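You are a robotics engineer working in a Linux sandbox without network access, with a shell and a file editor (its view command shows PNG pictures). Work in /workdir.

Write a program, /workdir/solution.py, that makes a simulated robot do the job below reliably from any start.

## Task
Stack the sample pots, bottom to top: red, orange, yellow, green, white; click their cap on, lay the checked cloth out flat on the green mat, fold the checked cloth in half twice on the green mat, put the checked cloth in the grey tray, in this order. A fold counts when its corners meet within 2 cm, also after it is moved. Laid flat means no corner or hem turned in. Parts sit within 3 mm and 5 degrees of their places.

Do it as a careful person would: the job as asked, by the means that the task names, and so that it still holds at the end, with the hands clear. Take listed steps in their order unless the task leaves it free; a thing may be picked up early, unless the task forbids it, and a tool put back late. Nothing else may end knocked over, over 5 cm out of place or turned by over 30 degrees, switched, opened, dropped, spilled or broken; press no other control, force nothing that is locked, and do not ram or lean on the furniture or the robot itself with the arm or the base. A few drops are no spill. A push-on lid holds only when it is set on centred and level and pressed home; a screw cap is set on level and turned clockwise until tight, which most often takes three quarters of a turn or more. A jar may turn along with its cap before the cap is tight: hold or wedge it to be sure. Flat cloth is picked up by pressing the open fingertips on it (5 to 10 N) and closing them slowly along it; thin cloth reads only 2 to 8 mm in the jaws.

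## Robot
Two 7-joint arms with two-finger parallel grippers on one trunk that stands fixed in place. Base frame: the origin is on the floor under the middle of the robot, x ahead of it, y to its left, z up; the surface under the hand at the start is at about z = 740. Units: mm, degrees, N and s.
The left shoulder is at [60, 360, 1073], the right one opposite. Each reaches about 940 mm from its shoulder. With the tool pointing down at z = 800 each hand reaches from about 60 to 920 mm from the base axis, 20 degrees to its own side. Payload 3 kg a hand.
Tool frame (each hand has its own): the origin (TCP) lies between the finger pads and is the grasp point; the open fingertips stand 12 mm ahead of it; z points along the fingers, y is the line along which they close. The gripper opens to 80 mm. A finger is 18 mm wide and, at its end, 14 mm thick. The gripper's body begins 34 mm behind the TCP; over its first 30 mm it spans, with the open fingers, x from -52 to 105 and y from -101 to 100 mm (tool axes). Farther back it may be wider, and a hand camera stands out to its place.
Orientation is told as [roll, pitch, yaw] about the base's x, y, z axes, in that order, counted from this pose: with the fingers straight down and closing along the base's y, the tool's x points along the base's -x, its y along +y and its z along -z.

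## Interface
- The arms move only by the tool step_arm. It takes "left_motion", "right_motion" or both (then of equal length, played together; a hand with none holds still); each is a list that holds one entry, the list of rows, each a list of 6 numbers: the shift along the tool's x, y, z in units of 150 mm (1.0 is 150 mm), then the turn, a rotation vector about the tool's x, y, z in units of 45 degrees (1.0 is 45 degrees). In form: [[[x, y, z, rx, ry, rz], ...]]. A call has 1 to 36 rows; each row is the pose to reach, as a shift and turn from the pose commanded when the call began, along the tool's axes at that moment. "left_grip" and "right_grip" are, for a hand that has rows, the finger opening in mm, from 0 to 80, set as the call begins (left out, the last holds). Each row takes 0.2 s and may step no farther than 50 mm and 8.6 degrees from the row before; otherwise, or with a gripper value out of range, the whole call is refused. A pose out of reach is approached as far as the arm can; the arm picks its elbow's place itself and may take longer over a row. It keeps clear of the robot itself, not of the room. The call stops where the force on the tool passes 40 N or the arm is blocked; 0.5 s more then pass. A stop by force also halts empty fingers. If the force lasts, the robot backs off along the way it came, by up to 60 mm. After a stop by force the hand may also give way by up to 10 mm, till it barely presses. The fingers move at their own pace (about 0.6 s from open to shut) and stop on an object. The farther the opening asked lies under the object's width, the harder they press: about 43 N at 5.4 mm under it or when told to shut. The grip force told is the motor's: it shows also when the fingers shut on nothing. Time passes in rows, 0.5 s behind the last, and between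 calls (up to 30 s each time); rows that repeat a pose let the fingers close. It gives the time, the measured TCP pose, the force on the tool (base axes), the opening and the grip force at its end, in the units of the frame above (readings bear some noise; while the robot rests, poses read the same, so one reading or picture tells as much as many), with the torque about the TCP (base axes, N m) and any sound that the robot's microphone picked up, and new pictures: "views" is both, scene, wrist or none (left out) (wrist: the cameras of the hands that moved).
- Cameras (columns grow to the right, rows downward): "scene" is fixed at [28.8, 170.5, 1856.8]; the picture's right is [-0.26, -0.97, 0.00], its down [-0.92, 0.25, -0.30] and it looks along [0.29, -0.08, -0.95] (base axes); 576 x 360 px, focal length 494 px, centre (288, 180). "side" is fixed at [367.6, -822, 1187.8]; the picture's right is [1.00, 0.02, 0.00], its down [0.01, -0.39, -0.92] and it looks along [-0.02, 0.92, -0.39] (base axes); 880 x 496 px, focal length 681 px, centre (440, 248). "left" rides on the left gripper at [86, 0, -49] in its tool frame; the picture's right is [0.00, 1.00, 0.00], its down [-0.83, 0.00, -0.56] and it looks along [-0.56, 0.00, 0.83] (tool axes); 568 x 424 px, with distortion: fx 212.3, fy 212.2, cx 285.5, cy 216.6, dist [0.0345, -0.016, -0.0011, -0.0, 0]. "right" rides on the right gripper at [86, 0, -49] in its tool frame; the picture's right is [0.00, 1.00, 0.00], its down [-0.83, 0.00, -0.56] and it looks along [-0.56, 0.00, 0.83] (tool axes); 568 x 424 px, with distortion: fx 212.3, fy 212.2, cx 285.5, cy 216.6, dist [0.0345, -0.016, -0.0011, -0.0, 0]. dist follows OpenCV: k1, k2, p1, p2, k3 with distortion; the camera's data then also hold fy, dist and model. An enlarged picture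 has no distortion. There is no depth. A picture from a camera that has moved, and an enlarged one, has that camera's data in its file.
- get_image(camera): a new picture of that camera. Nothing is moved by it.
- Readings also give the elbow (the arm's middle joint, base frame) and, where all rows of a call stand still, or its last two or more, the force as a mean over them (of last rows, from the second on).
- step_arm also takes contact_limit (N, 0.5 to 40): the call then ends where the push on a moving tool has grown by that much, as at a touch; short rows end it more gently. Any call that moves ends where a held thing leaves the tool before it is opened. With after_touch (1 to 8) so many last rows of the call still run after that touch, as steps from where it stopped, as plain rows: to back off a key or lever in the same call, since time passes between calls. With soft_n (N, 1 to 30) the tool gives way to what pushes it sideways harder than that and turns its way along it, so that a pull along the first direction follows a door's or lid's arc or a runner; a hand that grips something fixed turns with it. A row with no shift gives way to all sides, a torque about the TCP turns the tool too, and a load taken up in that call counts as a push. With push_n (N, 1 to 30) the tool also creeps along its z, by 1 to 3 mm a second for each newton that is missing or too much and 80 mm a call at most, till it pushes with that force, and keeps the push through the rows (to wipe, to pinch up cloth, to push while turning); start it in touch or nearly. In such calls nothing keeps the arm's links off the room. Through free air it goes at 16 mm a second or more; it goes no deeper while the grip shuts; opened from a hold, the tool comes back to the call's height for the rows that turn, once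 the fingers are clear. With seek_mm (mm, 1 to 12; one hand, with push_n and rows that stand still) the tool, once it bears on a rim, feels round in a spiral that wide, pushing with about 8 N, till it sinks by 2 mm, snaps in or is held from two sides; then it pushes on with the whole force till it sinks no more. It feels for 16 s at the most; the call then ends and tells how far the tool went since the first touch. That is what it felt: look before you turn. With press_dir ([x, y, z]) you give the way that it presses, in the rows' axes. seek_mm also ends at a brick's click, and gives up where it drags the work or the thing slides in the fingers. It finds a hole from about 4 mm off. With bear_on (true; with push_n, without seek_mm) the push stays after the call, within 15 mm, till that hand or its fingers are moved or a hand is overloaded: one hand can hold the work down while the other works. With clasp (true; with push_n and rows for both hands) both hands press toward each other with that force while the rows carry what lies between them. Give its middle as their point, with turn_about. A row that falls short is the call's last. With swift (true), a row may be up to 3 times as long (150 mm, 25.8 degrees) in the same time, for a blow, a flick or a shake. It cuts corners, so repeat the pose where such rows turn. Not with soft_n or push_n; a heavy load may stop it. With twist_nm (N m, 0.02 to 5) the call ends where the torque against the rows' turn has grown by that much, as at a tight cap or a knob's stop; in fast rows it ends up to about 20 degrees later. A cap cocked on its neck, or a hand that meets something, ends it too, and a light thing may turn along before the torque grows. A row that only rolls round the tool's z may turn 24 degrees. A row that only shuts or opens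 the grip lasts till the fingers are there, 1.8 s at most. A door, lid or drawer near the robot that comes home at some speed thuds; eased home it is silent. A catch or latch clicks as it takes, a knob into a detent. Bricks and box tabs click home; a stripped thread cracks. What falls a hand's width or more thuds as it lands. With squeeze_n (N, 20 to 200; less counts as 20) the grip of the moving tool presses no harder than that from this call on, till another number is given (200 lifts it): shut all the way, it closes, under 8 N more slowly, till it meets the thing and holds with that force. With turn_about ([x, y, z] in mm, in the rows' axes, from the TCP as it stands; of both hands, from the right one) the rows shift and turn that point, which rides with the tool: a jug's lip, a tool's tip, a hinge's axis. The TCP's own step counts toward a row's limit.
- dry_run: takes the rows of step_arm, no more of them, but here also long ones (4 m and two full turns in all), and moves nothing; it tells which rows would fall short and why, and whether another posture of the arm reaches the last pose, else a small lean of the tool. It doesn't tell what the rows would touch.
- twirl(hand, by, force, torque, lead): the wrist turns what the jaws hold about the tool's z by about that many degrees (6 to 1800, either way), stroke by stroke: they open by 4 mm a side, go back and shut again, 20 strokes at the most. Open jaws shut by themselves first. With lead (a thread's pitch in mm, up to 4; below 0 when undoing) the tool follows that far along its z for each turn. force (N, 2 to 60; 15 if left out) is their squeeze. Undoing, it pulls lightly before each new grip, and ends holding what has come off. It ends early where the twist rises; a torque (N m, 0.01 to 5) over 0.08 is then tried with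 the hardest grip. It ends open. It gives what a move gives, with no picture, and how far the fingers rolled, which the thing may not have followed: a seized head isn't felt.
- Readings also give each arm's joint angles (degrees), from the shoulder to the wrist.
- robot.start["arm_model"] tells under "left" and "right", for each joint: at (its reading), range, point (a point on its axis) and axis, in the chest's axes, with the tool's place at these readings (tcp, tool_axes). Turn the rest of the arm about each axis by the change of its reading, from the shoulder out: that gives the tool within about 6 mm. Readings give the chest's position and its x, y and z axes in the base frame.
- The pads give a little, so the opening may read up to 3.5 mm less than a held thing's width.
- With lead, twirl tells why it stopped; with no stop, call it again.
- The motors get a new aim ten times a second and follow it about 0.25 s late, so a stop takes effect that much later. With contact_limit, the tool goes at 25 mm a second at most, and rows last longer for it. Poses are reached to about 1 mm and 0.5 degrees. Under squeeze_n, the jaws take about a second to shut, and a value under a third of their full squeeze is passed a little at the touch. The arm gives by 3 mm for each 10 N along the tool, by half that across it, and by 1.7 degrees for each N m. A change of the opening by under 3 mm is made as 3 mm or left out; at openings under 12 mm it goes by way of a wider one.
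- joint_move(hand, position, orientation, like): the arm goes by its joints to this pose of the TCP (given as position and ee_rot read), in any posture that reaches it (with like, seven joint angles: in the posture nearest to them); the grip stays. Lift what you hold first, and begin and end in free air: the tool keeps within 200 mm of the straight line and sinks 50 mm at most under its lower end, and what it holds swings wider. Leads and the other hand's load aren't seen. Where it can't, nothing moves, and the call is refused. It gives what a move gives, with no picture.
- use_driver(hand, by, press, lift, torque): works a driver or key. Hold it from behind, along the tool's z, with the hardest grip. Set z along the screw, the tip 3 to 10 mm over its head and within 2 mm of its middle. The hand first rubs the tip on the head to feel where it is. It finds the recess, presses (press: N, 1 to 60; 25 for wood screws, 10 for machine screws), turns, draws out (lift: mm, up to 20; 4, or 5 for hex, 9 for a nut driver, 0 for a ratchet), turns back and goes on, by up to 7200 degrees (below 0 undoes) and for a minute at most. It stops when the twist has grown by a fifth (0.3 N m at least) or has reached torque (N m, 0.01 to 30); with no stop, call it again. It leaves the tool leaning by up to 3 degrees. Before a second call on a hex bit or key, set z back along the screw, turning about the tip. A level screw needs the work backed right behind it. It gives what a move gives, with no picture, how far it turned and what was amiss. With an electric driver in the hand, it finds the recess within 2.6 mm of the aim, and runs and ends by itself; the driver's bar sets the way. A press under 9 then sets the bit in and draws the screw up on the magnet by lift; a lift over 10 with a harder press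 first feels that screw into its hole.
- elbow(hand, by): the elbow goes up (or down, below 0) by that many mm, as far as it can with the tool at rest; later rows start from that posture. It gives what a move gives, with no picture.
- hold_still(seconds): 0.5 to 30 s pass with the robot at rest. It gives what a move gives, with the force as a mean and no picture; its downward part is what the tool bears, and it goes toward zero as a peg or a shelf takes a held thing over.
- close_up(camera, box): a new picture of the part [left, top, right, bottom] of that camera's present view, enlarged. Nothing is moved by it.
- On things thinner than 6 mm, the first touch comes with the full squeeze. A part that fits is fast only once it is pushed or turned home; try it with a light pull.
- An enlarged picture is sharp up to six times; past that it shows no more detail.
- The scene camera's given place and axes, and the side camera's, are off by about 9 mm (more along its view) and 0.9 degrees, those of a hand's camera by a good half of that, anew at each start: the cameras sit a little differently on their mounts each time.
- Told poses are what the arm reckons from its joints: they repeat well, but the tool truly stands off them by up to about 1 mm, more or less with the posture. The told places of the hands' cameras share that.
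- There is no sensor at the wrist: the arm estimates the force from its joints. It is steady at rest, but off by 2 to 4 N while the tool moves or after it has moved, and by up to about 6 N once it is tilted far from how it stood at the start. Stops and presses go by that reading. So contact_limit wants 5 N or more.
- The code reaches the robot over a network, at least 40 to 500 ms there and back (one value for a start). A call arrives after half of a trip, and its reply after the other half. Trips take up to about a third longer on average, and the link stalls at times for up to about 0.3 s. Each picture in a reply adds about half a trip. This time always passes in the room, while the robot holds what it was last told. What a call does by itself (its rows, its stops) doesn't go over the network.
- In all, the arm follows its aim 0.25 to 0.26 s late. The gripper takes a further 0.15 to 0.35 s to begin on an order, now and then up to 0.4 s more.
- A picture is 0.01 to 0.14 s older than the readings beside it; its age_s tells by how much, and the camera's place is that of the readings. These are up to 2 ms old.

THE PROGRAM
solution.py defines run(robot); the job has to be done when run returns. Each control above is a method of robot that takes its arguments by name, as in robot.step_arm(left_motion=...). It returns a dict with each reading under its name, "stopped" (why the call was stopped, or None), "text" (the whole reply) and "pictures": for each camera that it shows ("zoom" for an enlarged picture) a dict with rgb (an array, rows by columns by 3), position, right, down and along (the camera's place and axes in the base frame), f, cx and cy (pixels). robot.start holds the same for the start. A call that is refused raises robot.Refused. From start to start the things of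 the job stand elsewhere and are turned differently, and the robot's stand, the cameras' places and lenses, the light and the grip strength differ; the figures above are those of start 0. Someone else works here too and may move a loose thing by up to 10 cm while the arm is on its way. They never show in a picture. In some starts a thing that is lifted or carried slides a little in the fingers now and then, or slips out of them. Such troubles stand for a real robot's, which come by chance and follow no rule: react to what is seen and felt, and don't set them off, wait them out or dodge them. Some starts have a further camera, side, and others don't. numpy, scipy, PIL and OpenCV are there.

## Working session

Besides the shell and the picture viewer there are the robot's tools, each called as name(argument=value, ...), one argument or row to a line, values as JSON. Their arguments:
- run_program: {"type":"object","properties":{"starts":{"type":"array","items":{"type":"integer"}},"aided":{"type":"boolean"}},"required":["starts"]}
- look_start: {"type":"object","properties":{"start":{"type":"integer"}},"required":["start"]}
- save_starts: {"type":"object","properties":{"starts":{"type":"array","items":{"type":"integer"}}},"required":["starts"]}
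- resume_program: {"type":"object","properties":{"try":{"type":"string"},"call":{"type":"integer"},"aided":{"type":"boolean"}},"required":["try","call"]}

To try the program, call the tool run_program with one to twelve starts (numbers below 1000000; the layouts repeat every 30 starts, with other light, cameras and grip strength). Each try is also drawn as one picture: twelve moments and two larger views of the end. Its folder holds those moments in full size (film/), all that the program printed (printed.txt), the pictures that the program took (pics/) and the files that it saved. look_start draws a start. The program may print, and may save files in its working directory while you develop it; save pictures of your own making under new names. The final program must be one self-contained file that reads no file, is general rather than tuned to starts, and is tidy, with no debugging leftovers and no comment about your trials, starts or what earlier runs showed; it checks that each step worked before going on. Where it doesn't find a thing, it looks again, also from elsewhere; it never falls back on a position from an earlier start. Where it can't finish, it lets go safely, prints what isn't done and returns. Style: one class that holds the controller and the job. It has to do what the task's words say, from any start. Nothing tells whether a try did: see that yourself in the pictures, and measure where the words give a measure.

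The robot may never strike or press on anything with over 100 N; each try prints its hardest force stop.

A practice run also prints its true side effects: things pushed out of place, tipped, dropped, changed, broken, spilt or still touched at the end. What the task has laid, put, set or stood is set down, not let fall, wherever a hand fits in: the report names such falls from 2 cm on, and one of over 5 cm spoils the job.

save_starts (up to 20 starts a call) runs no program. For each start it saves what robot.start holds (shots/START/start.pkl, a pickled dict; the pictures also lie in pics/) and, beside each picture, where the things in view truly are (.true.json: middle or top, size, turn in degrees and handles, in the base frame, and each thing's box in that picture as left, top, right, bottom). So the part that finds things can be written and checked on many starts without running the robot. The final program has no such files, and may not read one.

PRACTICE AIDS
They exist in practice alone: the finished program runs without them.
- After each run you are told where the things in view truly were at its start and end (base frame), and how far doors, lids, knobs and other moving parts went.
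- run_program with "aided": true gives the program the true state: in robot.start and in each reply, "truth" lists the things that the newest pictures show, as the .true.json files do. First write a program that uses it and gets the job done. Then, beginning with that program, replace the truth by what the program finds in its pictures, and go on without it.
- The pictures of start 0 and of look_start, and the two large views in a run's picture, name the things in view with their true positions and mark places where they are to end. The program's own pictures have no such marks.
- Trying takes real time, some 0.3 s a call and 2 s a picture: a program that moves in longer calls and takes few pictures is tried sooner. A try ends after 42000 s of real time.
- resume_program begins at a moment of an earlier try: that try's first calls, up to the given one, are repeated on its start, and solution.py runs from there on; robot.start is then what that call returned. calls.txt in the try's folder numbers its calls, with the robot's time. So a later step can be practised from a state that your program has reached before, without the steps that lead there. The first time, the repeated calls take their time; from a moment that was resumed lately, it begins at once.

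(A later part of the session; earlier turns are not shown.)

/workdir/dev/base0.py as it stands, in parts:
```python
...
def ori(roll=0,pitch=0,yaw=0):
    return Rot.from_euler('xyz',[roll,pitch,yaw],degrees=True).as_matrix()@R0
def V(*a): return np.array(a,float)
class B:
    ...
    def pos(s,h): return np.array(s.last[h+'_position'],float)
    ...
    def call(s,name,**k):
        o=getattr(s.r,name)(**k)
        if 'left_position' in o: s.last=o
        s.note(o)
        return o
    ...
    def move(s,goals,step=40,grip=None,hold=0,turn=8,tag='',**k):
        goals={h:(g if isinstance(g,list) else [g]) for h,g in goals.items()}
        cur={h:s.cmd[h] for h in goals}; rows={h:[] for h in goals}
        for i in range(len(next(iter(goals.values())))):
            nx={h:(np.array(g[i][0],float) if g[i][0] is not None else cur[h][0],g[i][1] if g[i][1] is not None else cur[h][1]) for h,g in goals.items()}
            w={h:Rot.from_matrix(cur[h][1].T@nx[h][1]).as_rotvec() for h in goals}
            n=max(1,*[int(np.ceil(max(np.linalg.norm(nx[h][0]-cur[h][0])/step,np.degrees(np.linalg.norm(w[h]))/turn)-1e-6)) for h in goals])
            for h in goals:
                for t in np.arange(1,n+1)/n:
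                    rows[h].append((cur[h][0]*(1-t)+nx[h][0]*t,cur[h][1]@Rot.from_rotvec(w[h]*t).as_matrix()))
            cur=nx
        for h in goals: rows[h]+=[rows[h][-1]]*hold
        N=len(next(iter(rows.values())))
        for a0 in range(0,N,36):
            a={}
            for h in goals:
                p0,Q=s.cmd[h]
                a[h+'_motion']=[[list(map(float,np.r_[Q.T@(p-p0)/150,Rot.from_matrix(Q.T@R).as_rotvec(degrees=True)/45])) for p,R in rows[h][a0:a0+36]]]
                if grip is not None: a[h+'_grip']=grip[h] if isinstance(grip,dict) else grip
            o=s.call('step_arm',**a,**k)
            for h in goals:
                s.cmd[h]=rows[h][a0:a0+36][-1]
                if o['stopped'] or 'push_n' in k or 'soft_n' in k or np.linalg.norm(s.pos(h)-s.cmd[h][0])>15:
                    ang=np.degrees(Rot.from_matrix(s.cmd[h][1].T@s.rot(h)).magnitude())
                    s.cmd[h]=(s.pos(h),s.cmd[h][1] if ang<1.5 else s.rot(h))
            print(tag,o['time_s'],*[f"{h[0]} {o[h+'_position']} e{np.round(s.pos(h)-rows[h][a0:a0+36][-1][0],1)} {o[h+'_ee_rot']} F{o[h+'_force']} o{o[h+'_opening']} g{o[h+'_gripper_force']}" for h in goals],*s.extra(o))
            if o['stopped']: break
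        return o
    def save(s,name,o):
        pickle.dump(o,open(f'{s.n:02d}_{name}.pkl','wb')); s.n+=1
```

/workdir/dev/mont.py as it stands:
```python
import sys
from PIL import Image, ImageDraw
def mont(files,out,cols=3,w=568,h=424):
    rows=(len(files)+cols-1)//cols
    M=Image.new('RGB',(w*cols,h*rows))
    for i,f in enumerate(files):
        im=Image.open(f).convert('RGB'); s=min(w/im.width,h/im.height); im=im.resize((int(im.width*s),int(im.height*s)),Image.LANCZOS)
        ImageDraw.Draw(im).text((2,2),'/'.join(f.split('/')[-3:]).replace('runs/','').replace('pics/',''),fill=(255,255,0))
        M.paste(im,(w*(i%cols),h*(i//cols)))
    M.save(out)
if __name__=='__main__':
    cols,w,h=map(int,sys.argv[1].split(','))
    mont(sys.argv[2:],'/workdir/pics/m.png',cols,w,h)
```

run_program(
  starts=[0],
  aided=true,
)

```text
start 0: the program ran to its end; ended at 37 s after 19 calls; force stops 0; side effects: checked cloth is still touched; picture: runs/004_start0/film.png
truly, at the start (base frame, mm): red sample pot middle [400.0, -55.0, 760.0], turned -60.0 degrees; orange sample pot middle [297.0, -209.0, 760.0], turned -106.0 degrees; yellow sample pot middle [383.0, -254.0, 760.0], turned -173.0 degrees; green sample pot middle [391.0, -165.0, 760.0], turned -12.0 degrees; white sample pot middle [306.0, -25.0, 760.0], turned -89.0 degrees; black pot cap middle [299.0, -120.0, 748.0], turned -164.0 degrees; checked cloth middle [446.0, 252.0, 763.0], its own corners [[419.0, 197.0, 741.0], [489.0, 141.0, 741.0], [401.0, 228.0, 800.0], [364.0, 399.0, 741.0]], 19% lying open; green mat top [498.0, 295.0, 740.0], turned -90.0 degrees; grey tray top [573.0, -145.0, 744.0], turned -90.0 degrees; grey tray middle [573.0, -145.0, 755.0], turned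 -90.0 degrees
truly, at the end (base frame, mm): red sample pot middle [400.0, -55.0, 760.0], turned -60.0 degrees; orange sample pot middle [297.0, -209.0, 760.0], turned -106.0 degrees; yellow sample pot middle [383.0, -254.0, 760.0], turned -173.0 degrees; green sample pot middle [391.0, -165.0, 760.0], turned -12.0 degrees; white sample pot middle [306.0, -25.0, 760.0], turned -89.0 degrees; black pot cap middle [299.0, -120.0, 748.0], turned -164.0 degrees; checked cloth middle [476.0, 297.0, 1056.0], its own corners [[520.0, 274.0, 940.0], [406.0, 308.0, 812.0], [446.0, 257.0, 994.0], [483.0, 278.0, 1270.0]], 12% lying open; green mat top [498.0, 295.0, 740.0], turned -90.0 degrees; grey tray top [573.0, -145.0, 744.0], turned -90.0 degrees; grey tray middle [573.0, -145.0, 755.0], turned -90.0 degrees
t
   cloth [[419.0, 197.0, 741.0], [489.0, 141.0, 741.0], [403.0, 232.0, 798.0], [363.0, 398.0, 740.0]] 0.19 802.0
 8.3 l [376.3, 387.1, 754.5] e[-0.2  0.2 -0.5] [0.2, -0.1, 45.0] F[0.9, -0.5, 6.4] o36.0 g0.0
   cloth [[419.0, 197.0, 741.0], [489.0, 141.0, 741.0], [403.0, 232.0, 798.0], [363.0, 398.0, 740.0]] 0.19 802.0
 11.8 l [376.5, 387.1, 754.8] e[0.2 0.  0.3] [0.0, -0.2, 45.0] F[-0.3, 0.0, 5.9] o2.3 g32.8
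   cloth [[419.0, 197.0, 741.0], [488.0, 143.0, 741.0], [403.0, 248.0, 793.0], [375.0, 387.0, 740.0]] 0.2 802.0
 13.5 l [374.9, 387.6, 809.3] e[-1.1  0.6 -2.7] [0.1, -0.1, 45.1] F[-0.4, -0.7, 0.9] o2.3 g32.7
   cloth [[420.0, 197.0, 741.0], [489.0, 143.0, 741.0], [411.0, 268.0, 796.0], [375.0, 388.0, 783.0]] 0.2 809.0
 16.5 l [449.7, 300.2, 1048.5] e[-0.3  0.2 -1.5] [0.0, -0.1, 45.0] F[-1.1, 0.0, 0.9] o2.3 g32.3
   cloth [[412.0, 205.0, 741.0], [503.0, 160.0, 741.0], [556.0, 341.0, 756.0], [449.0, 301.0, 1022.0]] 0.12 1048.0
 20.4 l [479.6, 280.9, 1297.5] e[-0.4  0.9 -2.5] [0.0, -0.1, 45.1] F[-0.6, 0.1, -0.2] o2.3 g32.4 r [480.2, -59.3, 1050.6] e[0.2 0.7 0.6] [0.0, -55.8, 90.2] F[-0.4, -0.7, -1.2] o79.9 g0.1
   cloth [[432.0, 307.0, 946.0], [528.0, 221.0, 818.0], [531.0, 275.0, 996.0], [479.0, 282.0, 1271.0]] 0.12 1297.0
 24.0 l [479.7, 280.4, 1297.3] e[-0.3  0.4 -2.7] [-0.1, -0.2, -0.1] F[-0.7, -0.5, 0.9] o2.3 g32.4 r [480.0, -59.8, 1050.6] e[0.  0.2 0.6] [0.0, -55.8, 90.0] F[-0.2, -1.2, -1.0] o79.9 g0.1
   cloth [[460.0, 341.0, 946.0], [473.0, 207.0, 816.0], [505.0, 244.0, 994.0], [480.0, 281.0, 1271.0]] 0.12 1297.0
 27.6 l [479.8, 280.6, 1297.2] e[-0.2  0.6 -2.8] [-0.1, -0.2, -45.1] F[0.1, -0.2, 0.5] o2.3 g32.6 r [480.0, -59.8, 1050.6] e[0.  0.2 0.6] [0.0, -55.8, 90.0] F[-0.3, -1.1, -1.0] o79.9 g0.1
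   cloth [[512.0, 330.0, 943.0], [424.0, 233.0, 814.0], [472.0, 239.0, 994.0], [481.0, 280.0, 1270.0]] 0.12 1297.0
 31.1 l [479.7, 280.7, 1297.6] e[-0.3  0.7 -2.4] [0.0, -0.2, -89.8] F[-1.9, 0.1, 0.5] o2.3 g32.4 r [480.0, -59.8, 1050.6] e[0.  0.2 0.6] [0.0, -55.8, 90.0] F[-0.2, -1.2, -1.0] o79.9 g0.0
   cloth [[523.0, 276.0, 940.0], [404.0, 302.0, 812.0], [444.0, 259.0, 994.0], [482.0, 278.0, 1270.0]] 0.11 1297.0
   cloth [[520.0, 275.0, 940.0], [406.0, 307.0, 812.0], [446.0, 257.0, 994.0], [483.0, 278.0, 1270.0]] 0.12 1297.0
   cloth [[520.0, 274.0, 940.0], [406.0, 308.0, 812.0], [446.0, 257.0, 994.0], [483.0, 278.0, 1270.0]] 0.12 1297.0
   cloth [[520.0, 274.0, 940.0], [406.0, 308.0, 812.0], [446.0, 257.0, 994.0], [483.0, 278.0, 1270.0]] 0.12 1297.0
```

```bash
cd /workdir; head -c 2500 runs/004_start0/printed.txt | cut -c1-320; cd runs/004_start0/pics; ls *.png; python3 /workdir/dev/mont.py 4,480,360 $(ls *.png | grep -v ^000 | grep -v scene | head -16)
```

```text
   cloth [[419.0, 197.0, 741.0], [489.0, 141.0, 741.0], [401.0, 228.0, 800.0], [364.0, 399.0, 741.0]] 0.19 801.0
 1.5 r [450.1, -199.4, 1099.1] e[ 0.1  0.6 -0.9] [0.1, -0.1, 0.0] F[1.4, 0.5, 2.3] o79.9 g0.0
 4.3 l [375.5, 387.2, 763.6] e[-0.5  0.2 -0.4] [0.1, -0.1, 45.0] F[0.2, 0.7, -0.6] o36.3 g0.1
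   cloth [[419.0, 197.0, 741.0], [489.0, 141.0, 741.0], [403.0, 231.0, 799.0], [363.0, 398.0, 741.0]] 0.19 801.0
 6.5 l [376.5, 386.9, 755.0] e[ 0.5 -0.1  9. ] [0.1, -0.1, 45.0] F[-0.1, 0.0, 1.6] o36.3 g0.1 stopped in row 7 (left hand): the force on the tool changed by as much as was asked; the commanded pose now lies on the row's line, as far along as the tool got
   cloth [[419.0, 197.0, 741.0], [489.0, 141.0, 741.0], [403.0, 232.0, 798.0], [363.0, 398.0, 740.0]] 0.19 802.0
 8.3 l [376.3, 387.1, 754.5] e[-0.2  0.2 -0.5] [0.2, -0.1, 45.0] F[0.9, -0.5, 6.4] o36.0 g0.0
   cloth [[419.0, 197.0, 741.0], [489.0, 141.0, 741.0], [403.0, 232.0, 798.0], [363.0, 398.0, 740.0]] 0.19 802.0
 11.8 l [376.5, 387.1, 754.8] e[0.2 0.  0.3] [0.0, -0.2, 45.0] F[-0.3, 0.0, 5.9] o2.3 g32.8
   cloth [[419.0, 197.0, 741.0], [488.0, 143.0, 741.0], [403.0, 248.0, 793.0], [375.0, 387.0, 740.0]] 0.2 802.0
 13.5 l [374.9, 387.6, 809.3] e[-1.1  0.6 -2.7] [0.1, -0.1, 45.1] F[-0.4, -0.7, 0.9] o2.3 g32.7
   cloth [[420.0, 197.0, 741.0], [489.0, 143.0, 741.0], [411.0, 268.0, 796.0], [375.0, 388.0, 783.0]] 0.2 809.0
 16.5 l [449.7, 300.2, 1048.5] e[-0.3  0.2 -1.5] [0.0, -0.1, 45.0] F[-1.1, 0.0, 0.9] o2.3 g32.3
   cloth [[412.0, 205.0, 741.0], [503.0, 160.0, 741.0], [556.0, 341.0, 756.0], [449.0, 301.0, 1022.0]] 0.12 1048.0
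 20.4 l [479.6, 280.9, 1297.5] e[-0.4  0.9 -2.5] [0.0, -0.1, 45.1] F[-0.6, 0.1, -0.2] o2.3 g32.4 r [480.2, -59.3, 1050.6] e[0.2 0.7 0.6] [0.0, -55.8, 90.2] F[-0.4, -0.7, -1.2] o79.9 g0.1
   cloth [[432.0, 307.0, 946.0], [528.0, 221.0, 818.0], [531.0, 275.0, 996.0], [479.0, 282.0, 1271.0]] 0.12 1297.0
 24.0 l [479.7, 280.4, 1297.3] e[-0.3  0.4 -2.7] [-0.1, -0.2, -0.1] F[-0.7, -0.5, 0.9] o2.3 g32.4 r [480.0, -59.8, 1050.6] e[0.  0.2 0.6] [0.0, -55.8, 90.0] F[-0.2, -1.2, -1.0] o79.9 g0.1
   cloth [[460.0, 341.0, 946.0], [473.0, 207.0, 816.0], [505.0, 244.0, 994.0], [480.0, 281.0, 1271.0]] 0.12 1297.0
 27.6 l [479.8, 280.6, 1297.2] e[-0.2  0.6 -2.8] [-0.1, -0.2, -45.1] F[0.1, -0.2, 0.5] o2.3 g32.6 r [480.0, -59.8, 1050.6] e[0.  0.2 0.6] [0.0, -55.8, 90.0] F[-0.3, -1.1, -1.0] o79.9 g0.1
   cloth [[512.0, 330.0, 943.0], [424.0, 233.0, 814.0], [472.0, 239.0, 994.0], [481.0, 280.0, 1
000_left.png
000_right.png
000_scene.png
000_side.png
002_left.png
006_left.png
008_left.png
009_left.png
010_side.png
011_left.png
011_right.png
011_scene.png
012_side.png
013_left.png
013_right.png
014_zoom.png
015_left.png
015_right.png
017_zoom.png
018_left.png
018_right.png
019_zoom.png
```

View /workdir/pics/m.png

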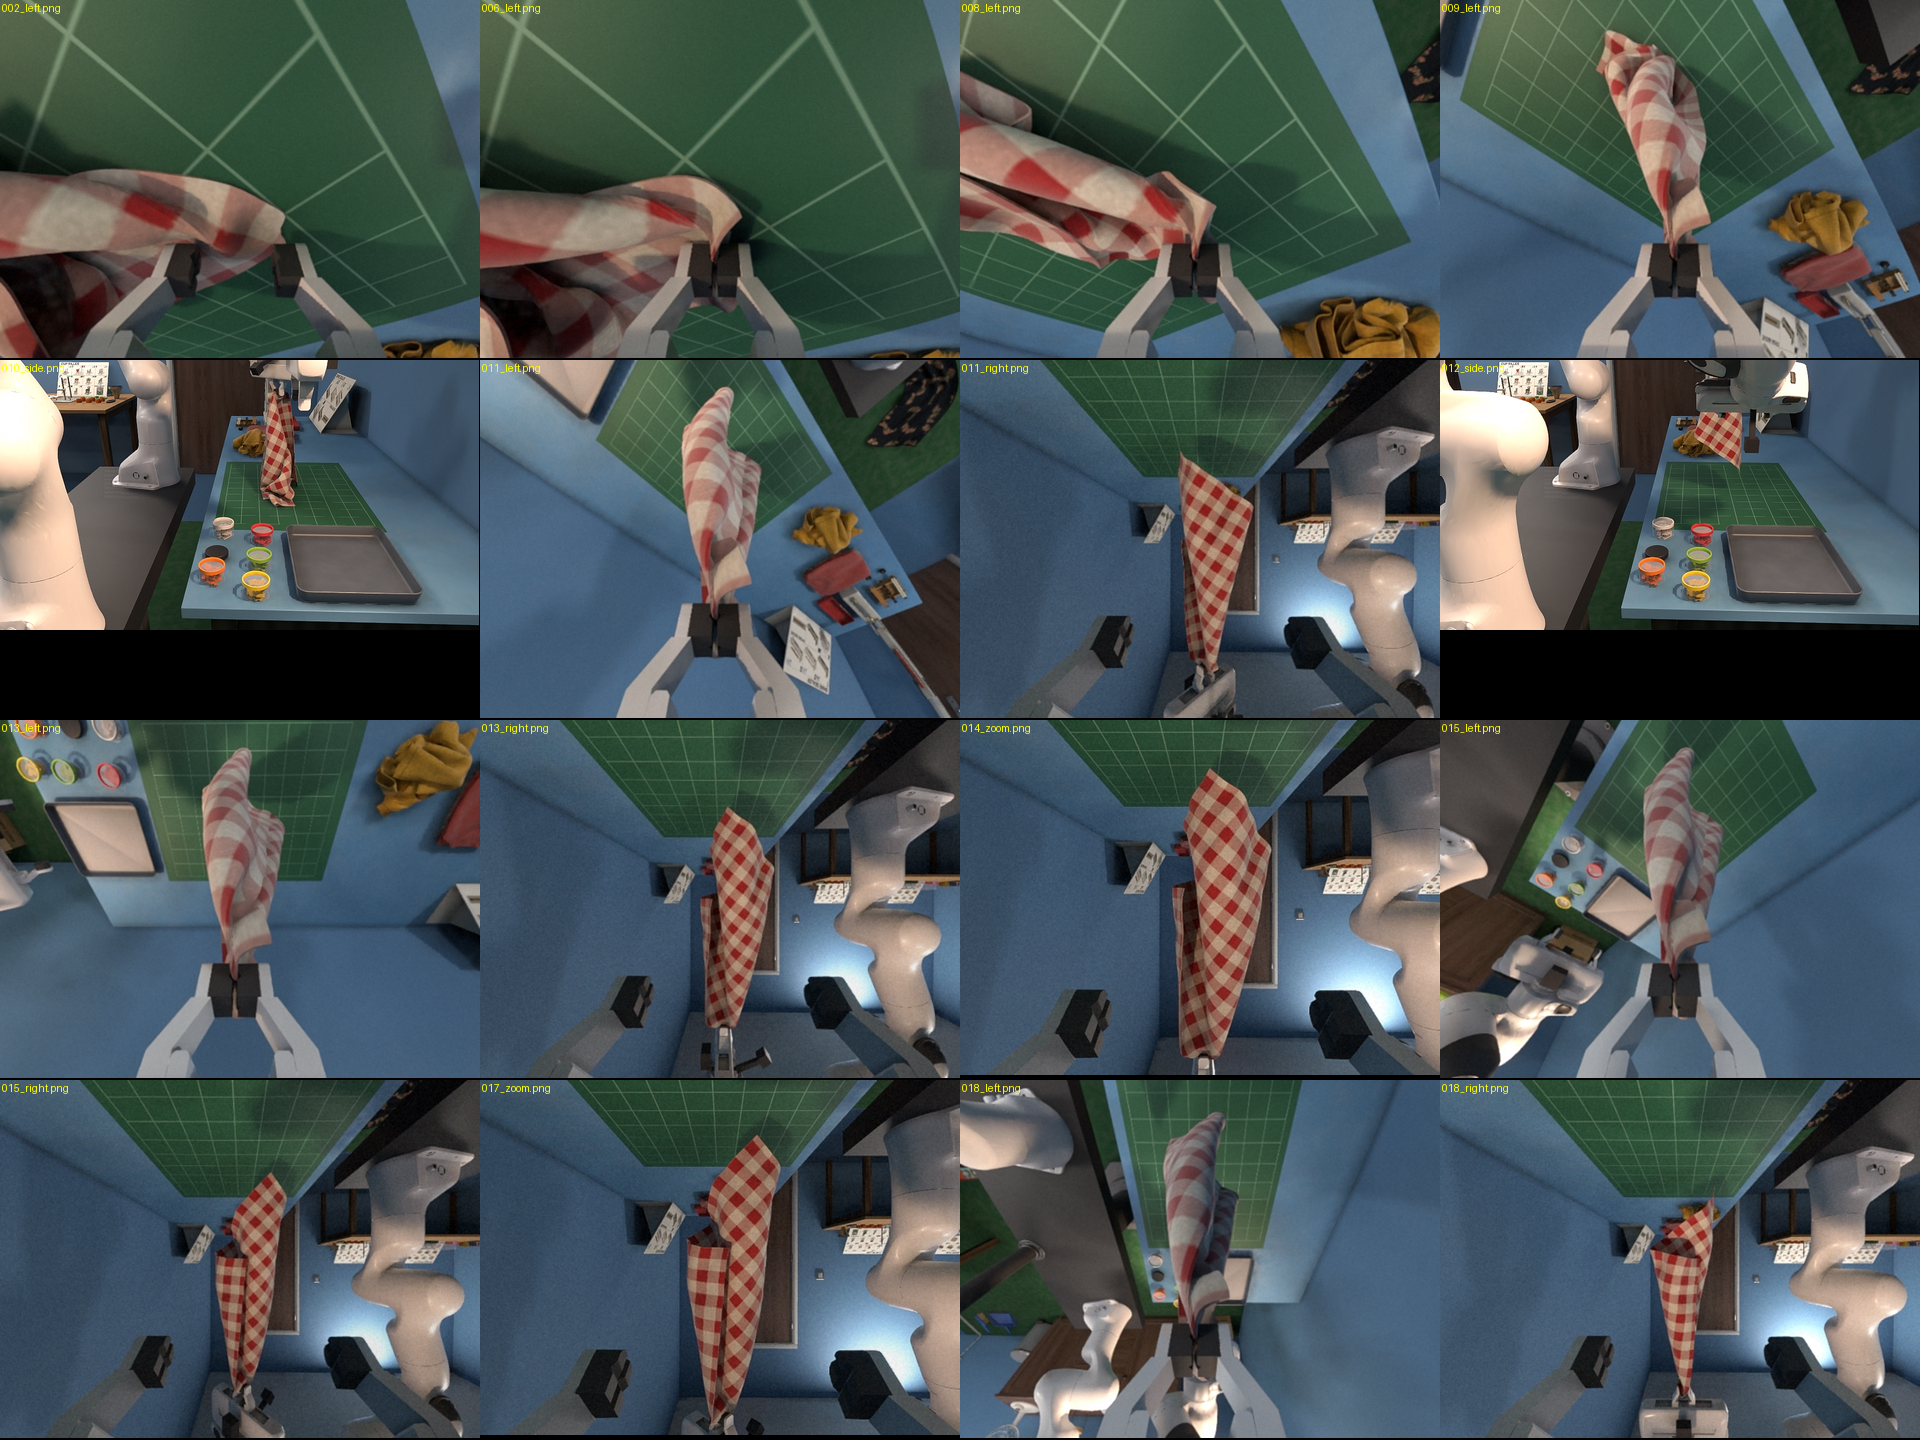

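```bash
cd /workdir; python3 - <<'E'
s=open('dev/base0.py').read()
s=s.replace("or np.linalg.norm(s.pos(h)-s.cmd[h][0])>15:","or np.linalg.norm(s.pos(h)-s.cmd[h][0])>1.2:")
s=s.replace("if ang<1.5 else","if ang<0.7 else")
open('dev/base0.py','w').write(s)
E
cat > dev/cl0.py <<'E'
def tilted(yaw,lean_dir=None,lean=0):
    R=ori(0,0,yaw)
    if lean:
        d=np.r_[lean_dir[:2],0]/np.linalg.norm(lean_dir[:2])
        R=Rot.from_rotvec(np.cross([0,0,-1],d)*lean,degrees=True).as_matrix()@R
    return R
class C(B):
    def cl(s,tag=''):
        t=s.truth['checked cloth']; c=np.array(t['own_corners']); print('   cloth',tag,c.astype(int).tolist(),t['lies_open'],t['top_z'],np.linalg.norm(c-np.roll(c,-1,0),axis=1).round()); return c
    def pinch(s,g,opening=36,push=7):
        s.move({h:[(V(*s.cmd[h][0][:2],max(860,s.cmd[h][0][2])),None),(V(*p[:2],860),R),(V(*p[:2],764),R)] for h,(p,R) in g.items()},grip=opening)
        for h,(p,R) in g.items():
            s.move({h:(V(*p[:2],746),R)},contact_limit=6,step=3)
        s.move({h:(None,None) for h in g},push_n=push,hold=2)
        s.move({h:(None,None) for h in g},push_n=push,hold=5,grip=0,squeeze_n=60)
    def top(s,my,name,h='left'):
        s.move({h:[(V(*s.cmd[h][0][:2],max(860,s.cmd[h][0][2])),None),([590,my,1080],ori(0,30,0))]},grip=80)
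        s.save(name,s.call('close_up',camera=h,box=[125,70,445,310]))
E
cat dev/base0.py dev/cl0.py > solution.py; cat >> solution.py <<'E'
def run(robot):
    b=C(robot); T=b.truth
    my=T['grey tray']['centre'][1]+440
    b.move({'left':([420,my+260,1050],ori())})
    for p,R in [([480,my-220,960],ori(0,10,30)),([450,my-180,900],ori(0,0,110)),([480,my-200,900],ori(0,0,-40)),([440,my-160,980],ori(0,30,45))]:
        b.save('calR',b.move({'right':(p,R)},views='wrist'))
    b.move({'right':([450,my-450,1050],ori())})
    for p,R in [([560,my,1000],ori(0,30,0)),([560,my+60,900],ori(0,0,70)),([560,my-30,900],ori(0,0,-90)),([560,my,900],ori(0,0,0))]:
        b.save('calL',b.move({'left':(p,R)},views='wrist'))
    b.top(my,'heap')
    c=b.cl(); m=V(*T['checked cloth']['centre'])
    u=(m-c[3])[:2]; u/=np.linalg.norm(u)
    b.pinch({'left':(c[3][:2]+20*u,ori(0,0,0))})
    b.move({'left':[(V(*b.cmd['left'][0][:2],900),None),(V(500,my-200,1290),ori())]},step=40,hold=3); b.cl('hung')
    b.move({'left':[(V(500,my-200,1250),None),(V(500,my+290,800),None)]},step=30); c=b.cl('laid')
    b.move({'right':([480,my-160,1000],ori(0,0,60))},grip=80)
    b.save('kite',b.call('close_up',camera='right',box=[100,0,470,280]))
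    u=(b.pos('left')-c[1])[:2]; u/=np.linalg.norm(u)
    b.pinch({'right':(c[1][:2]+22*u,ori(0,0,0))}); b.cl()
    y0=my-40
    b.move({'left':(V(420,y0+190,1040),None),'right':(V(420,y0-190,1040),None)},step=30,hold=2); b.cl('diag')
    b.move({'left':(V(420,y0+240,1040),None),'right':(V(420,y0-240,1040),None)},step=3,contact_limit=6,views='wrist'); b.cl('taut')
    w=(b.pos('left')[1]-b.pos('right')[1])/2-8
    b.move({'left':[(V(380,y0+w,1000),None),(V(620,y0+w,775),None)],'right':[(V(380,y0-w,1000),None),(V(620,y0-w,775),None)]},step=25); b.cl('tri')
    b.move({'left':(None,None),'right':(None,None)},grip=40)
    b.move({'right':[(b.pos('right')+V(0,0,100),None),([450,my-450,1050],ori())]})
    b.top(my,'tri'); c=b.cl()
    k=0 if c[0][0]<c[2][0] else 2
    m=V(*T['checked cloth']['centre'])
    def ins(i): 
        u=(m-c[i])[:2]; return c[i][:2]+22*u/np.linalg.norm(u)
    if k==0: b.pinch({'left':(ins(3),ori()),'right':(ins(0),ori())})
    else: b.pinch({'left':(ins(2),ori()),'right':(ins(1),ori())})
    b.move({'left':(V(400,y0+130,1120),None),'right':(V(400,y0-130,1120),None)},step=30,hold=2); b.cl('edge')
    b.move({'left':(V(400,y0+200,1120),None),'right':(V(400,y0-200,1120),None)},step=3,contact_limit=6,views='wrist'); b.cl('taut')
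    b.call('get_image',camera='side')
    w=(b.pos('left')[1]-b.pos('right')[1])/2-5
    b.move({'left':[(V(310,y0+w,1080),None),(V(650,y0+w,770),None)],'right':[(V(310,y0-w,1080),None),(V(650,y0-w,770),None)]},step=25,views='wrist'); b.cl('flat')
    b.move({'left':(None,None),'right':(None,None)},grip=40)
    b.move({'right':[(b.pos('right')+V(0,0,100),None),([450,my-450,1050],ori())]})
    b.top(my,'flat'); c=b.cl()
E
```

```text
(no output)
```

run_program(
  starts=[1,3,7,13],
  aided=true,
)

```text
start 1: the program ran to its end; ended at 145 s after 44 calls; force stops 1, the hardest at 44 N; side effects: none; picture: runs/005_start1/film.png
truly, at the start (base frame, mm): red sample pot middle [408.0, -1.0, 760.0], turned -73.0 degrees; orange sample pot middle [286.0, -239.0, 760.0], turned -174.0 degrees; yellow sample pot middle [363.0, -256.0, 760.0], turned 92.0 degrees; green sample pot middle [403.0, -148.0, 760.0], turned -98.0 degrees; white sample pot middle [304.0, -26.0, 760.0], turned -91.0 degrees; black pot cap middle [321.0, -100.0, 748.0], turned -170.0 degrees; checked cloth middle [503.0, 198.0, 765.0], its own corners [[478.0, 144.0, 742.0], [548.0, 99.0, 743.0], [448.0, 193.0, 741.0], [447.0, 354.0, 741.0]], 17% lying open; green mat top [498.0, 295.0, 740.0], turned -90.0 degrees; grey tray top [573.0, -145.0, 744.0], turned -90.0 degrees; grey tray middle [573.0, -145.0, 755.0], turned -90.0 degrees
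truly, at the end (base frame, mm): red sample pot middle [408.0, -1.0, 760.0], turned -73.0 degrees; orange sample pot middle [286.0, -239.0, 760.0], turned -174.0 degrees; yellow sample pot middle [363.0, -256.0, 760.0], turned 92.0 degrees; green sample pot middle [403.0, -148.0, 760.0], turned -98.0 degrees; white sample pot middle [304.0, -26.0, 760.0], turned -91.0 degrees; black pot cap middle [321.0, -100.0, 748.0], turned -170.0 degrees; checked cloth middle [555.0, 434.0, 753.0], its own corners [[597.0, 494.0, 751.0], [373.0, 442.0, 749.0], [638.0, 475.0, 776.0], [399.0, 484.0, 752.0]], 27% lying open; green mat top [498.0, 295.0, 740.0], turned -90.0 degrees; grey tray top [574.0, -127.0, 744.0], turned -89.0 degrees; grey tray middle [574.0, -127.0, 755.0], turned -89.0 degrees
in row 11 (left hand): the force on the tool changed by as much as was asked; the commanded pose now lies on the row's line, as far along as the tool got
 104.7 r [640.0, 7.3, 783.1] e[ 1.2  0.2 37.1] [-0.1, 0.2, 0.4] F[-1.1, 0.3, 0.1] o36.1 g0.4 stops so far: 1, the hardest at 44 N stopped in row 3 (right hand): the force on the tool changed by as much as was asked; the commanded pose now lies on the row's line, as far along as the tool got
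 106.3 l [444.9, 245.4, 754.7] e[ 0.4 -0.2 -0.2] [-0.1, 0.1, 0.2] F[-0.4, 0.1, 4.1] o36.2 g0.1 r [640.5, 7.6, 782.6] e[ 0.5  0.3 -0.5] [-0.2, 0.0, 0.3] F[-2.9, -0.7, 7.6] o36.4 g0.7 stops so far: 1, the hardest at 44 N
 113.2 l [445.3, 245.1, 754.3] e[ 0.4 -0.3 -0.4] [-0.1, 0.0, 0.4] F[-0.5, 0.7, 10.1] o4.6 g6.0 r [641.1, 7.1, 782.7] e[ 0.6 -0.5  0.1] [-0.3, -0.3, 0.3] F[-0.5, -0.8, 7.1] o0.0 g15.1 stops so far: 1, the hardest at 44 N
 117.6 l [400.6, 386.6, 1116.6] e[ 0.6  1.6 -3.4] [-0.1, 0.4, 0.4] F[2.1, -0.5, -1.9] o4.4 g5.4 r [398.4, 124.0, 1116.1] e[-1.6 -1.  -3.9] [-0.2, 0.0, 0.2] F[-1.6, -0.1, -1.3] o0.0 g15.2 stops so far: 1, the hardest at 44 N
   cloth edge [[353, 388, 1056], [375, 374, 783], [377, 388, 1112], [393, 421, 804]] 0.09 1115.0 [274. 329. 310. 257.]
 124.2 l [400.3, 455.1, 1120.0] e[0.3 0.1 0. ] [-0.1, 0.4, 0.4] F[0.8, 0.2, -1.1] o4.4 g5.4 r [400.9, 55.4, 1119.9] e[ 0.9  0.4 -0.1] [-0.2, 0.0, 0.2] F[-0.4, 1.2, -1.4] o0.0 g14.8 stops so far: 1, the hardest at 44 N
   cloth taut [[351, 455, 1060], [378, 445, 786], [376, 456, 1115], [394, 491, 808]] 0.08 1119.0 [276. 329. 310. 258.]
 131.0 l [648.3, 448.9, 769.2] e[-1.7 -1.  -0.8] [0.0, 0.4, 0.4] F[-0.3, -0.9, -1.1] o4.4 g5.4 r [649.7, 61.4, 769.9] e[-0.3  1.3 -0.1] [-0.3, 0.1, 0.3] F[-0.5, 0.0, 0.5] o0.0 g15.4 stops so far: 1, the hardest at 44 N
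   cloth flat [[590, 475, 750], [374, 442, 750], [624, 450, 764], [400, 484, 752]] 0.27 781.0 [219. 251. 227. 190.]
 137.5 l [647.9, 449.0, 768.8] e[-0.4  0.1 -0.4] [0.0, 0.3, 0.4] F[0.2, -1.0, -1.8] o40.4 g0.0 r [649.5, 61.2, 769.5] e[-0.2 -0.2 -0.4] [-0.3, 0.0, 0.3] F[-0.9, 0.1, 0.3] o40.0 g0.1 stops so far: 1, the hardest at 44 N
 140.9 r [451.5, -156.3, 1049.7] e[ 1.5 -1.3 -0.3] [-0.1, -0.1, 0.3] F[-0.2, -0.1, -0.9] o40.0 g0.0 stops so far: 1, the hardest at 44 N
 143.9 l [591.4, 297.0, 1080.9] e[1.4 2.  0.9] [-0.2, 29.8, 0.2] F[0.3, -0.7, -0.6] o80.0 g0.1 stops so far: 1, the hardest at 44 N
   cloth  [[597, 494, 751], [373, 442, 749], [638, 475, 776], [399, 484, 752]] 0.27 781.0 [230. 268. 240. 198.]

start 3: the program ran to its end; ended at 119 s after 44 calls; force stops 0; side effects: none; picture: runs/005_start3/film.png
truly, at the start (base frame, mm): red sample pot middle [404.0, -155.0, 760.0], turned -146.0 degrees; orange sample pot middle [307.0, -307.0, 760.0], turned 158.0 degrees; yellow sample pot middle [388.0, -306.0, 760.0], turned -86.0 degrees; green sample pot middle [391.0, -233.0, 760.0], turned -90.0 degrees; white sample pot middle [314.0, -147.0, 760.0], turned 46.0 degrees; black pot cap middle [311.0, -230.0, 748.0], turned 179.0 degrees; checked cloth middle [459.0, 93.0, 766.0], its own corners [[442.0, 54.0, 741.0], [490.0, -5.0, 743.0], [411.0, 74.0, 766.0], [412.0, 249.0, 741.0]], 16% lying open; green mat top [498.0, 195.0, 740.0], turned -90.0 degrees; grey tray top [573.0, -245.0, 744.0], turned -90.0 degrees; grey tray middle [573.0, -245.0, 755.0], turned -90.0 degrees
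truly, at the end (base frame, mm): red sample pot middle [404.0, -155.0, 760.0], turned -146.0 degrees; orange sample pot middle [307.0, -307.0, 760.0], turned 158.0 degrees; yellow sample pot middle [388.0, -306.0, 760.0], turned -86.0 degrees; green sample pot middle [391.0, -233.0, 760.0], turned -90.0 degrees; white sample pot middle [314.0, -147.0, 760.0], turned 46.0 degrees; black pot cap middle [311.0, -230.0, 748.0], turned 179.0 degrees; checked cloth middle [530.0, 157.0, 743.0], its own corners [[659.0, -24.0, 780.0], [432.0, -7.0, 741.0], [424.0, 365.0, 741.0], [645.0, 343.0, 743.0]], 77% lying open; green mat top [498.0, 195.0, 740.0], turned -90.0 degrees; grey tray top [573.0, -245.0, 744.0], turned -90.0 degrees; grey tray middle [573.0, -245.0, 755.0], turned -90.0 degrees
4.8] e[-1.3  1.3  0.8] [0.3, 0.3, -0.1] F[-0.5, -0.4, -0.1] o35.7 g0.1
 87.6 l [659.4, 297.4, 754.1] e[ 0.3 -0.7  8.1] [-0.2, -0.1, -0.2] F[0.1, 1.0, 1.5] o36.5 g0.1 stopped in row 5 (left hand): the force on the tool changed by as much as was asked; the commanded pose now lies on the row's line, as far along as the tool got
 89.5 r [428.8, 33.0, 753.7] e[0.6 0.2 7.7] [0.3, 0.3, -0.1] F[0.8, -0.1, -0.2] o35.7 g0.2 stopped in row 6 (right hand): the force on the tool changed by as much as was asked; the commanded pose now lies on the row's line, as far along as the tool got
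 90.7 l [660.5, 297.4, 754.0] e[ 1.1  0.  -0.1] [-0.2, -0.3, -0.2] F[-1.3, 0.6, 8.0] o36.5 g0.1 r [428.8, 33.5, 753.2] e[ 0.   0.5 -0.5] [0.2, 0.1, -0.1] F[0.6, -0.6, 5.9] o36.1 g0.7
 93.9 l [660.5, 297.4, 754.1] e[0.  0.  0.1] [-0.3, -0.2, -0.3] F[0.9, 0.5, 7.2] o2.3 g19.0 r [428.4, 33.9, 753.4] e[-0.4  0.4  0.2] [0.2, 0.1, 0.0] F[-0.9, -0.8, 6.9] o2.7 g20.9
 97.9 l [397.9, 287.1, 1115.5] e[-2.1  2.1 -4.5] [-0.2, 0.0, -0.2] F[1.7, 0.7, -0.6] o2.3 g19.2 r [401.1, 22.4, 1117.1] e[ 1.1 -2.6 -2.9] [0.1, 0.3, 0.0] F[0.2, 0.1, -1.3] o2.7 g21.7
   cloth edge [[380, 22, 1110], [409, -49, 797], [400, 340, 786], [405, 292, 1095]] 0.24 1116.0 [322. 389. 313. 272.]
 101.8 l [399.4, 328.3, 1118.4] e[ -0.6 -26.7  -1.6] [-0.3, 0.0, -0.2] F[1.8, 0.2, -0.9] o2.3 g19.5 r [400.8, -18.0, 1119.4] e[ 0.8 27.  -0.6] [0.2, 0.3, 0.0] F[-0.5, 1.0, -0.8] o2.7 g21.1 stopped in row 16 (left hand): the force on the tool changed by as much as was asked; the commanded pose now lies on the row's line, as far along as the tool got
   cloth taut [[380, -19, 1112], [430, -50, 789], [415, 353, 784], [407, 333, 1098]] 0.15 1119.0 [328. 403. 315. 353.]
 107.3 l [650.6, 321.1, 770.6] e[ 0.6 -2.   0.6] [-0.3, -0.2, -0.2] F[-0.4, 0.6, 0.2] o2.3 g19.5 r [648.4, -11.6, 768.3] e[-1.6  1.6 -1.7] [0.2, 0.3, 0.0] F[0.2, 0.5, 1.0] o2.7 g21.0
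   cloth flat [[628, -12, 761], [432, -7, 741], [424, 365, 741], [658, 327, 750]] 0.76 768.0 [197. 372. 237. 341.]
 113.1 l [650.6, 321.2, 770.3] e[ 0.   0.1 -0.3] [-0.2, -0.2, -0.2] F[-0.4, 0.4, -0.6] o40.3 g0.1 r [648.1, -11.9, 767.9] e[-0.3 -0.3 -0.4] [0.2, 0.3, 0.0] F[1.2, 0.4, -0.1] o39.5 g0.2
 116.3 r [451.0, -256.6, 1049.4] e[ 1.  -1.6 -0.6] [0.3, 0.1, 0.0] F[1.1, 0.7, -0.3] o39.5 g0.0
 119.1 l [588.9, 196.7, 1080.6] e[-1.1  1.7  0.6] [0.0, 29.5, -0.1] F[-0.7, 0.2, 0.5] o80.2 g0.1
   cloth  [[659, -24, 780], [432, -7, 741], [424, 365, 741], [645, 343, 743]] 0.77 780.0 [231. 372. 222. 369.]

start 7: the program ran to its end; ended at 138 s after 44 calls; force stops 0; side effects: none; picture: runs/005_start7/film.png
truly, at the start (base frame, mm): red sample pot middle [394.0, 50.0, 760.0], turned 6.0 degrees; orange sample pot middle [303.0, -157.0, 760.0], turned -87.0 degrees; yellow sample pot middle [383.0, -128.0, 760.0], turned -92.0 degrees; green sample pot middle [397.0, -49.0, 760.0], turned 36.0 degrees; white sample pot middle [307.0, 37.0, 760.0], turned -125.0 degrees; black pot cap middle [302.0, -61.0, 748.0], turned 5.0 degrees; checked cloth middle [445.0, 388.0, 763.0], its own corners [[411.0, 348.0, 741.0], [492.0, 271.0, 744.0], [400.0, 348.0, 741.0], [386.0, 559.0, 743.0]], 19% lying open; grey tray top [573.0, -45.0, 744.0], turned -90.0 degrees; grey tray middle [573.0, -45.0, 755.0], turned -90.0 degrees
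truly, at the end (base frame, mm): red sample pot middle [394.0, 50.0, 760.0], turned 6.0 degrees; orange sample pot middle [303.0, -157.0, 760.0], turned -87.0 degrees; yellow sample pot middle [383.0, -128.0, 760.0], turned -92.0 degrees; green sample pot middle [397.0, -49.0, 760.0], turned 36.0 degrees; white sample pot middle [307.0, 37.0, 760.0], turned -125.0 degrees; black pot cap middle [302.0, -61.0, 748.0], turned 5.0 degrees; checked cloth middle [532.0, 360.0, 743.0], its own corners [[625.0, 163.0, 761.0], [382.0, 184.0, 741.0], [407.0, 572.0, 741.0], [634.0, 551.0, 742.0]], 78% lying open; green mat top [498.0, 395.0, 740.0], turned -90.0 degrees; grey tray top [573.0, -45.0, 744.0], turned -90.0 degrees; grey tray middle [573.0, -45.0, 755.0], turned -90.0 degrees
5] e[-0.1 -0.8 -0.5] [-0.2, 0.4, -0.2] F[1.7, -1.1, -1.3] o36.2 g0.1
 102.1 l [615.1, 586.0, 754.9] e[0.  0.2 8.9] [-0.1, 0.2, 0.0] F[1.2, 0.8, 2.4] o36.4 g0.0 stopped in row 5 (left hand): the force on the tool changed by as much as was asked; the commanded pose now lies on the row's line, as far along as the tool got
 104.3 r [366.8, 309.0, 754.1] e[ 0.4 -0.2  8.1] [-0.1, 0.3, -0.2] F[0.9, -0.1, 0.0] o36.2 g0.1 stopped in row 6 (right hand): the force on the tool changed by as much as was asked; the commanded pose now lies on the row's line, as far along as the tool got
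 105.7 l [615.6, 586.0, 754.4] e[ 0.5  0.  -0.5] [-0.2, 0.1, 0.0] F[-1.0, 0.7, 7.7] o36.6 g0.1 r [366.7, 309.1, 753.6] e[-0.1  0.1 -0.5] [0.1, 0.2, -0.2] F[0.7, -1.2, 6.9] o36.2 g0.0
 112.6 l [615.5, 585.7, 754.4] e[-0.1 -0.3  0. ] [-0.3, 0.2, -0.2] F[-0.5, -1.2, 7.0] o3.1 g5.5 r [367.0, 310.3, 753.7] e[0.3 1.2 0.1] [0.0, 0.1, -0.3] F[0.9, -0.2, 7.3] o2.4 g28.0
 116.9 l [400.8, 484.9, 1119.0] e[ 0.8 -0.1 -1. ] [-0.1, 0.3, -0.3] F[0.9, 0.7, 0.8] o2.9 g5.4 r [400.8, 223.6, 1115.1] e[ 0.8 -1.4 -4.9] [-0.4, 0.4, -0.2] F[0.8, 0.1, -0.6] o2.4 g28.2
   cloth edge [[381, 223, 1114], [404, 170, 793], [432, 553, 807], [401, 487, 1105]] 0.25 1120.0 [326. 384. 307. 265.]
 121.9 l [400.6, 536.8, 1119.2] e[  0.6 -18.2  -0.8] [-0.2, 0.3, 0.3] F[2.1, -3.2, 0.6] o3.1 g5.9 r [399.7, 172.8, 1119.6] e[-0.3 17.8 -0.4] [0.0, 0.3, 0.0] F[0.9, 2.7, -0.9] o2.4 g28.2 stopped in row 20 (left hand): the force on the tool changed by as much as was asked; the commanded pose now lies on the row's line, as far along as the tool got
   cloth taut [[379, 172, 1118], [411, 158, 791], [478, 553, 801], [400, 539, 1104]] 0.15 1120.0 [329. 401. 313. 368.]
 128.3 l [648.4, 532.9, 769.6] e[-1.6  0.9 -0.4] [-0.2, 0.3, 0.3] F[1.6, 0.7, 1.5] o2.9 g4.9 r [648.9, 175.4, 768.0] e[-1.1 -2.6 -2. ] [-0.1, 0.3, -0.1] F[-0.2, -0.6, -0.7] o2.4 g28.4
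   cloth flat [[629, 175, 767], [382, 184, 741], [407, 572, 741], [648, 535, 754]] 0.78 770.0 [249. 389. 244. 361.]
 130.4 l [647.9, 533.0, 769.3] e[-0.5  0.1 -0.3] [-0.2, 0.3, -0.2] F[1.9, 1.3, 0.3] o40.0 g0.1 r [648.7, 175.3, 767.5] e[-0.2 -0.1 -0.5] [-0.1, 0.3, -0.1] F[0.2, -0.5, -1.6] o40.5 g0.0
 134.6 r [451.0, -52.9, 1051.7] e[1.  2.1 1.7] [-0.2, 0.3, -0.1] F[-0.2, -1.0, -1.8] o40.5 g0.1
 137.4 l [591.6, 395.7, 1080.3] e[1.6 0.7 0.3] [0.0, 30.0, -0.1] F[1.1, 0.3, 1.3] o79.9 g0.1
   cloth  [[625, 163, 761], [382, 184, 741], [407, 572, 741], [634, 551, 742]] 0.78 764.0 [245. 389. 228. 389.]

start 13: the program ran to its end; ended at 126 s after 44 calls; force stops 2, the hardest at 62 N; side effects: none; picture: runs/005_start13/film.png
truly, at the start (base frame, mm): red sample pot middle [400.0, -21.0, 760.0], turned -39.0 degrees; orange sample pot middle [317.0, -235.0, 760.0], turned -104.0 degrees; yellow sample pot middle [407.0, -229.0, 760.0], turned -97.0 degrees; green sample pot middle [372.0, -146.0, 760.0], turned -90.0 degrees; white sample pot middle [297.0, -1.0, 760.0], turned -86.0 degrees; black pot cap middle [286.0, -140.0, 748.0], turned 157.0 degrees; checked cloth middle [414.0, 301.0, 761.0], its own corners [[395.0, 262.0, 741.0], [483.0, 210.0, 741.0], [353.0, 311.0, 741.0], [399.0, 489.0, 743.0]], 24% lying open; green mat top [498.0, 295.0, 740.0], turned -90.0 degrees; grey tray top [573.0, -145.0, 744.0], turned -90.0 degrees; grey tray middle [573.0, -145.0, 755.0], turned -90.0 degrees; yellow t-shirt middle [391.0, 745.0, 770.0], its own corners (two of the hem, then the upper outer ends) [[314.0, 766.0, 742.0], [380.0, 716.0, 744.0], [379.0, 659.0, 741.0], [336.0, 834.0, 741.0]], the middle of its top edge [490.0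, 720.0, 749.0], 17% lying open
truly, at the end (base frame, mm): red sample pot middle [400.0, -21.0, 760.0], turned -39.0 degrees; orange sample pot middle [317.0, -235.0, 760.0], turned -104.0 degrees; yellow sample pot middle [407.0, -229.0, 760.0], turned -97.0 degrees; green sample pot middle [372.0, -146.0, 760.0], turned -90.0 degrees; white sample pot middle [297.0, -1.0, 760.0], turned -86.0 degrees; black pot cap middle [286.0, -140.0, 748.0], turned 157.0 degrees; checked cloth middle [530.0, 253.0, 744.0], its own corners [[450.0, 117.0, 741.0], [665.0, 65.0, 746.0], [724.0, 411.0, 745.0], [432.0, 458.0, 741.0]], 72% lying open; green mat top [498.0, 295.0, 740.0], turned -90.0 degrees; grey tray top [573.0, -147.0, 744.0], turned -90.0 degrees; grey tray middle [573.0, -147.0, 755.0], turned -90.0 degrees
e[ 0.4 -0.3 -0.1] [0.1, -0.3, 0.4] F[-1.2, -1.6, 2.1] o36.1 g0.0 r [597.2, 21.4, 757.0] e[-0.2  0.   0. ] [0.3, -0.2, -0.1] F[-0.6, -0.3, 2.1] o36.3 g0.1 stops so far: 1, the hardest at 62 N stopped in row 3 (left hand): the force on the tool passed its limit at 62 N (the readings are from after the stop); the commanded pose is now the measured one
 103.3 l [387.0, 217.7, 754.0] e[ 0.3 -0.2  0.3] [0.2, -0.2, 0.4] F[0.5, 0.0, 0.3] o2.5 g23.3 r [598.4, 22.5, 757.1] e[1.2 1.1 0.1] [0.7, -0.3, 0.0] F[-0.9, -0.2, 3.8] o6.5 g1.1 stops so far: 2, the hardest at 62 N stopped in row 1 (left hand): the force on the tool passed its limit at 48 N (the readings are from after the stop); the commanded pose is now the measured one
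 107.6 l [396.2, 384.1, 1120.3] e[-3.8 -0.9  0.3] [0.2, -0.2, 0.4] F[-0.4, -1.8, -2.2] o2.5 g23.2 r [399.9, 125.5, 1119.7] e[-0.1  0.5 -0.3] [0.6, -0.3, 0.0] F[1.1, 1.0, 0.3] o1.9 g20.8 stops so far: 2, the hardest at 62 N
   cloth edge [[453, 80, 767], [375, 111, 1078], [373, 384, 1111], [472, 442, 796]] 0.15 1117.0 [322. 275. 335. 364.]
 109.4 l [397.2, 389.0, 1119.8] e[ -2.8 -66.   -0.2] [0.1, -0.2, 0.2] F[0.5, -6.5, -2.0] o2.5 g22.5 r [400.3, 119.9, 1119.6] e[ 0.3 64.9 -0.4] [0.8, -0.4, -0.1] F[0.9, 3.8, 0.9] o2.2 g21.4 stops so far: 2, the hardest at 62 N stopped in row 4 (left hand): the force on the tool changed by as much as was asked; the commanded pose now lies on the row's line, as far along as the tool got
   cloth taut [[451, 76, 763], [377, 95, 1069], [374, 389, 1110], [447, 443, 792]] 0.11 1117.0 [315. 297. 331. 368.]
 116.0 l [651.0, 387.6, 770.9] e[1.  3.1 0.9] [0.1, -0.1, 0.2] F[0.1, -3.1, -0.8] o2.5 g23.2 r [649.1, 124.9, 771.7] e[-0.9 -0.5  1.7] [0.9, -0.3, -0.1] F[-0.1, 3.5, 0.8] o2.1 g21.1 stops so far: 2, the hardest at 62 N
   cloth flat [[450, 117, 741], [661, 62, 748], [628, 388, 761], [432, 458, 741]] 0.65 774.0 [218. 328. 209. 341.]
 117.9 l [651.9, 388.9, 771.6] e[0.9 1.3 0.7] [0.2, -0.3, 0.6] F[1.2, -2.6, -1.9] o39.6 g0.0 r [649.2, 123.7, 769.6] e[ 0.1 -1.2 -2.1] [0.8, -0.3, -0.1] F[0.1, 1.0, 1.6] o40.0 g0.0 stops so far: 2, the hardest at 62 N
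 122.2 r [451.2, -154.0, 1050.6] e[1.2 1.  0.6] [0.1, 0.1, 0.0] F[0.3, -0.2, -0.5] o40.0 g0.1 stops so far: 2, the hardest at 62 N
 125.1 l [589.4, 295.2, 1080.8] e[-0.6  0.2  0.8] [0.1, 29.7, -0.1] F[0.7, -0.4, -0.9] o79.6 g0.1 stops so far: 2, the hardest at 62 N
   cloth  [[450, 117, 741], [665, 65, 746], [724, 411, 745], [432, 458, 741]] 0.72 776.0 [221. 351. 296. 341.]
```

```bash
cd /workdir; ls runs; python3 /workdir/dev/mont.py 4,480,360 $(ls runs/00[5-8]*/pics/*zoom.png)
```

```text
002_start0
003_start0
004_start0
005_start1
005_start13
005_start3
005_start7
```

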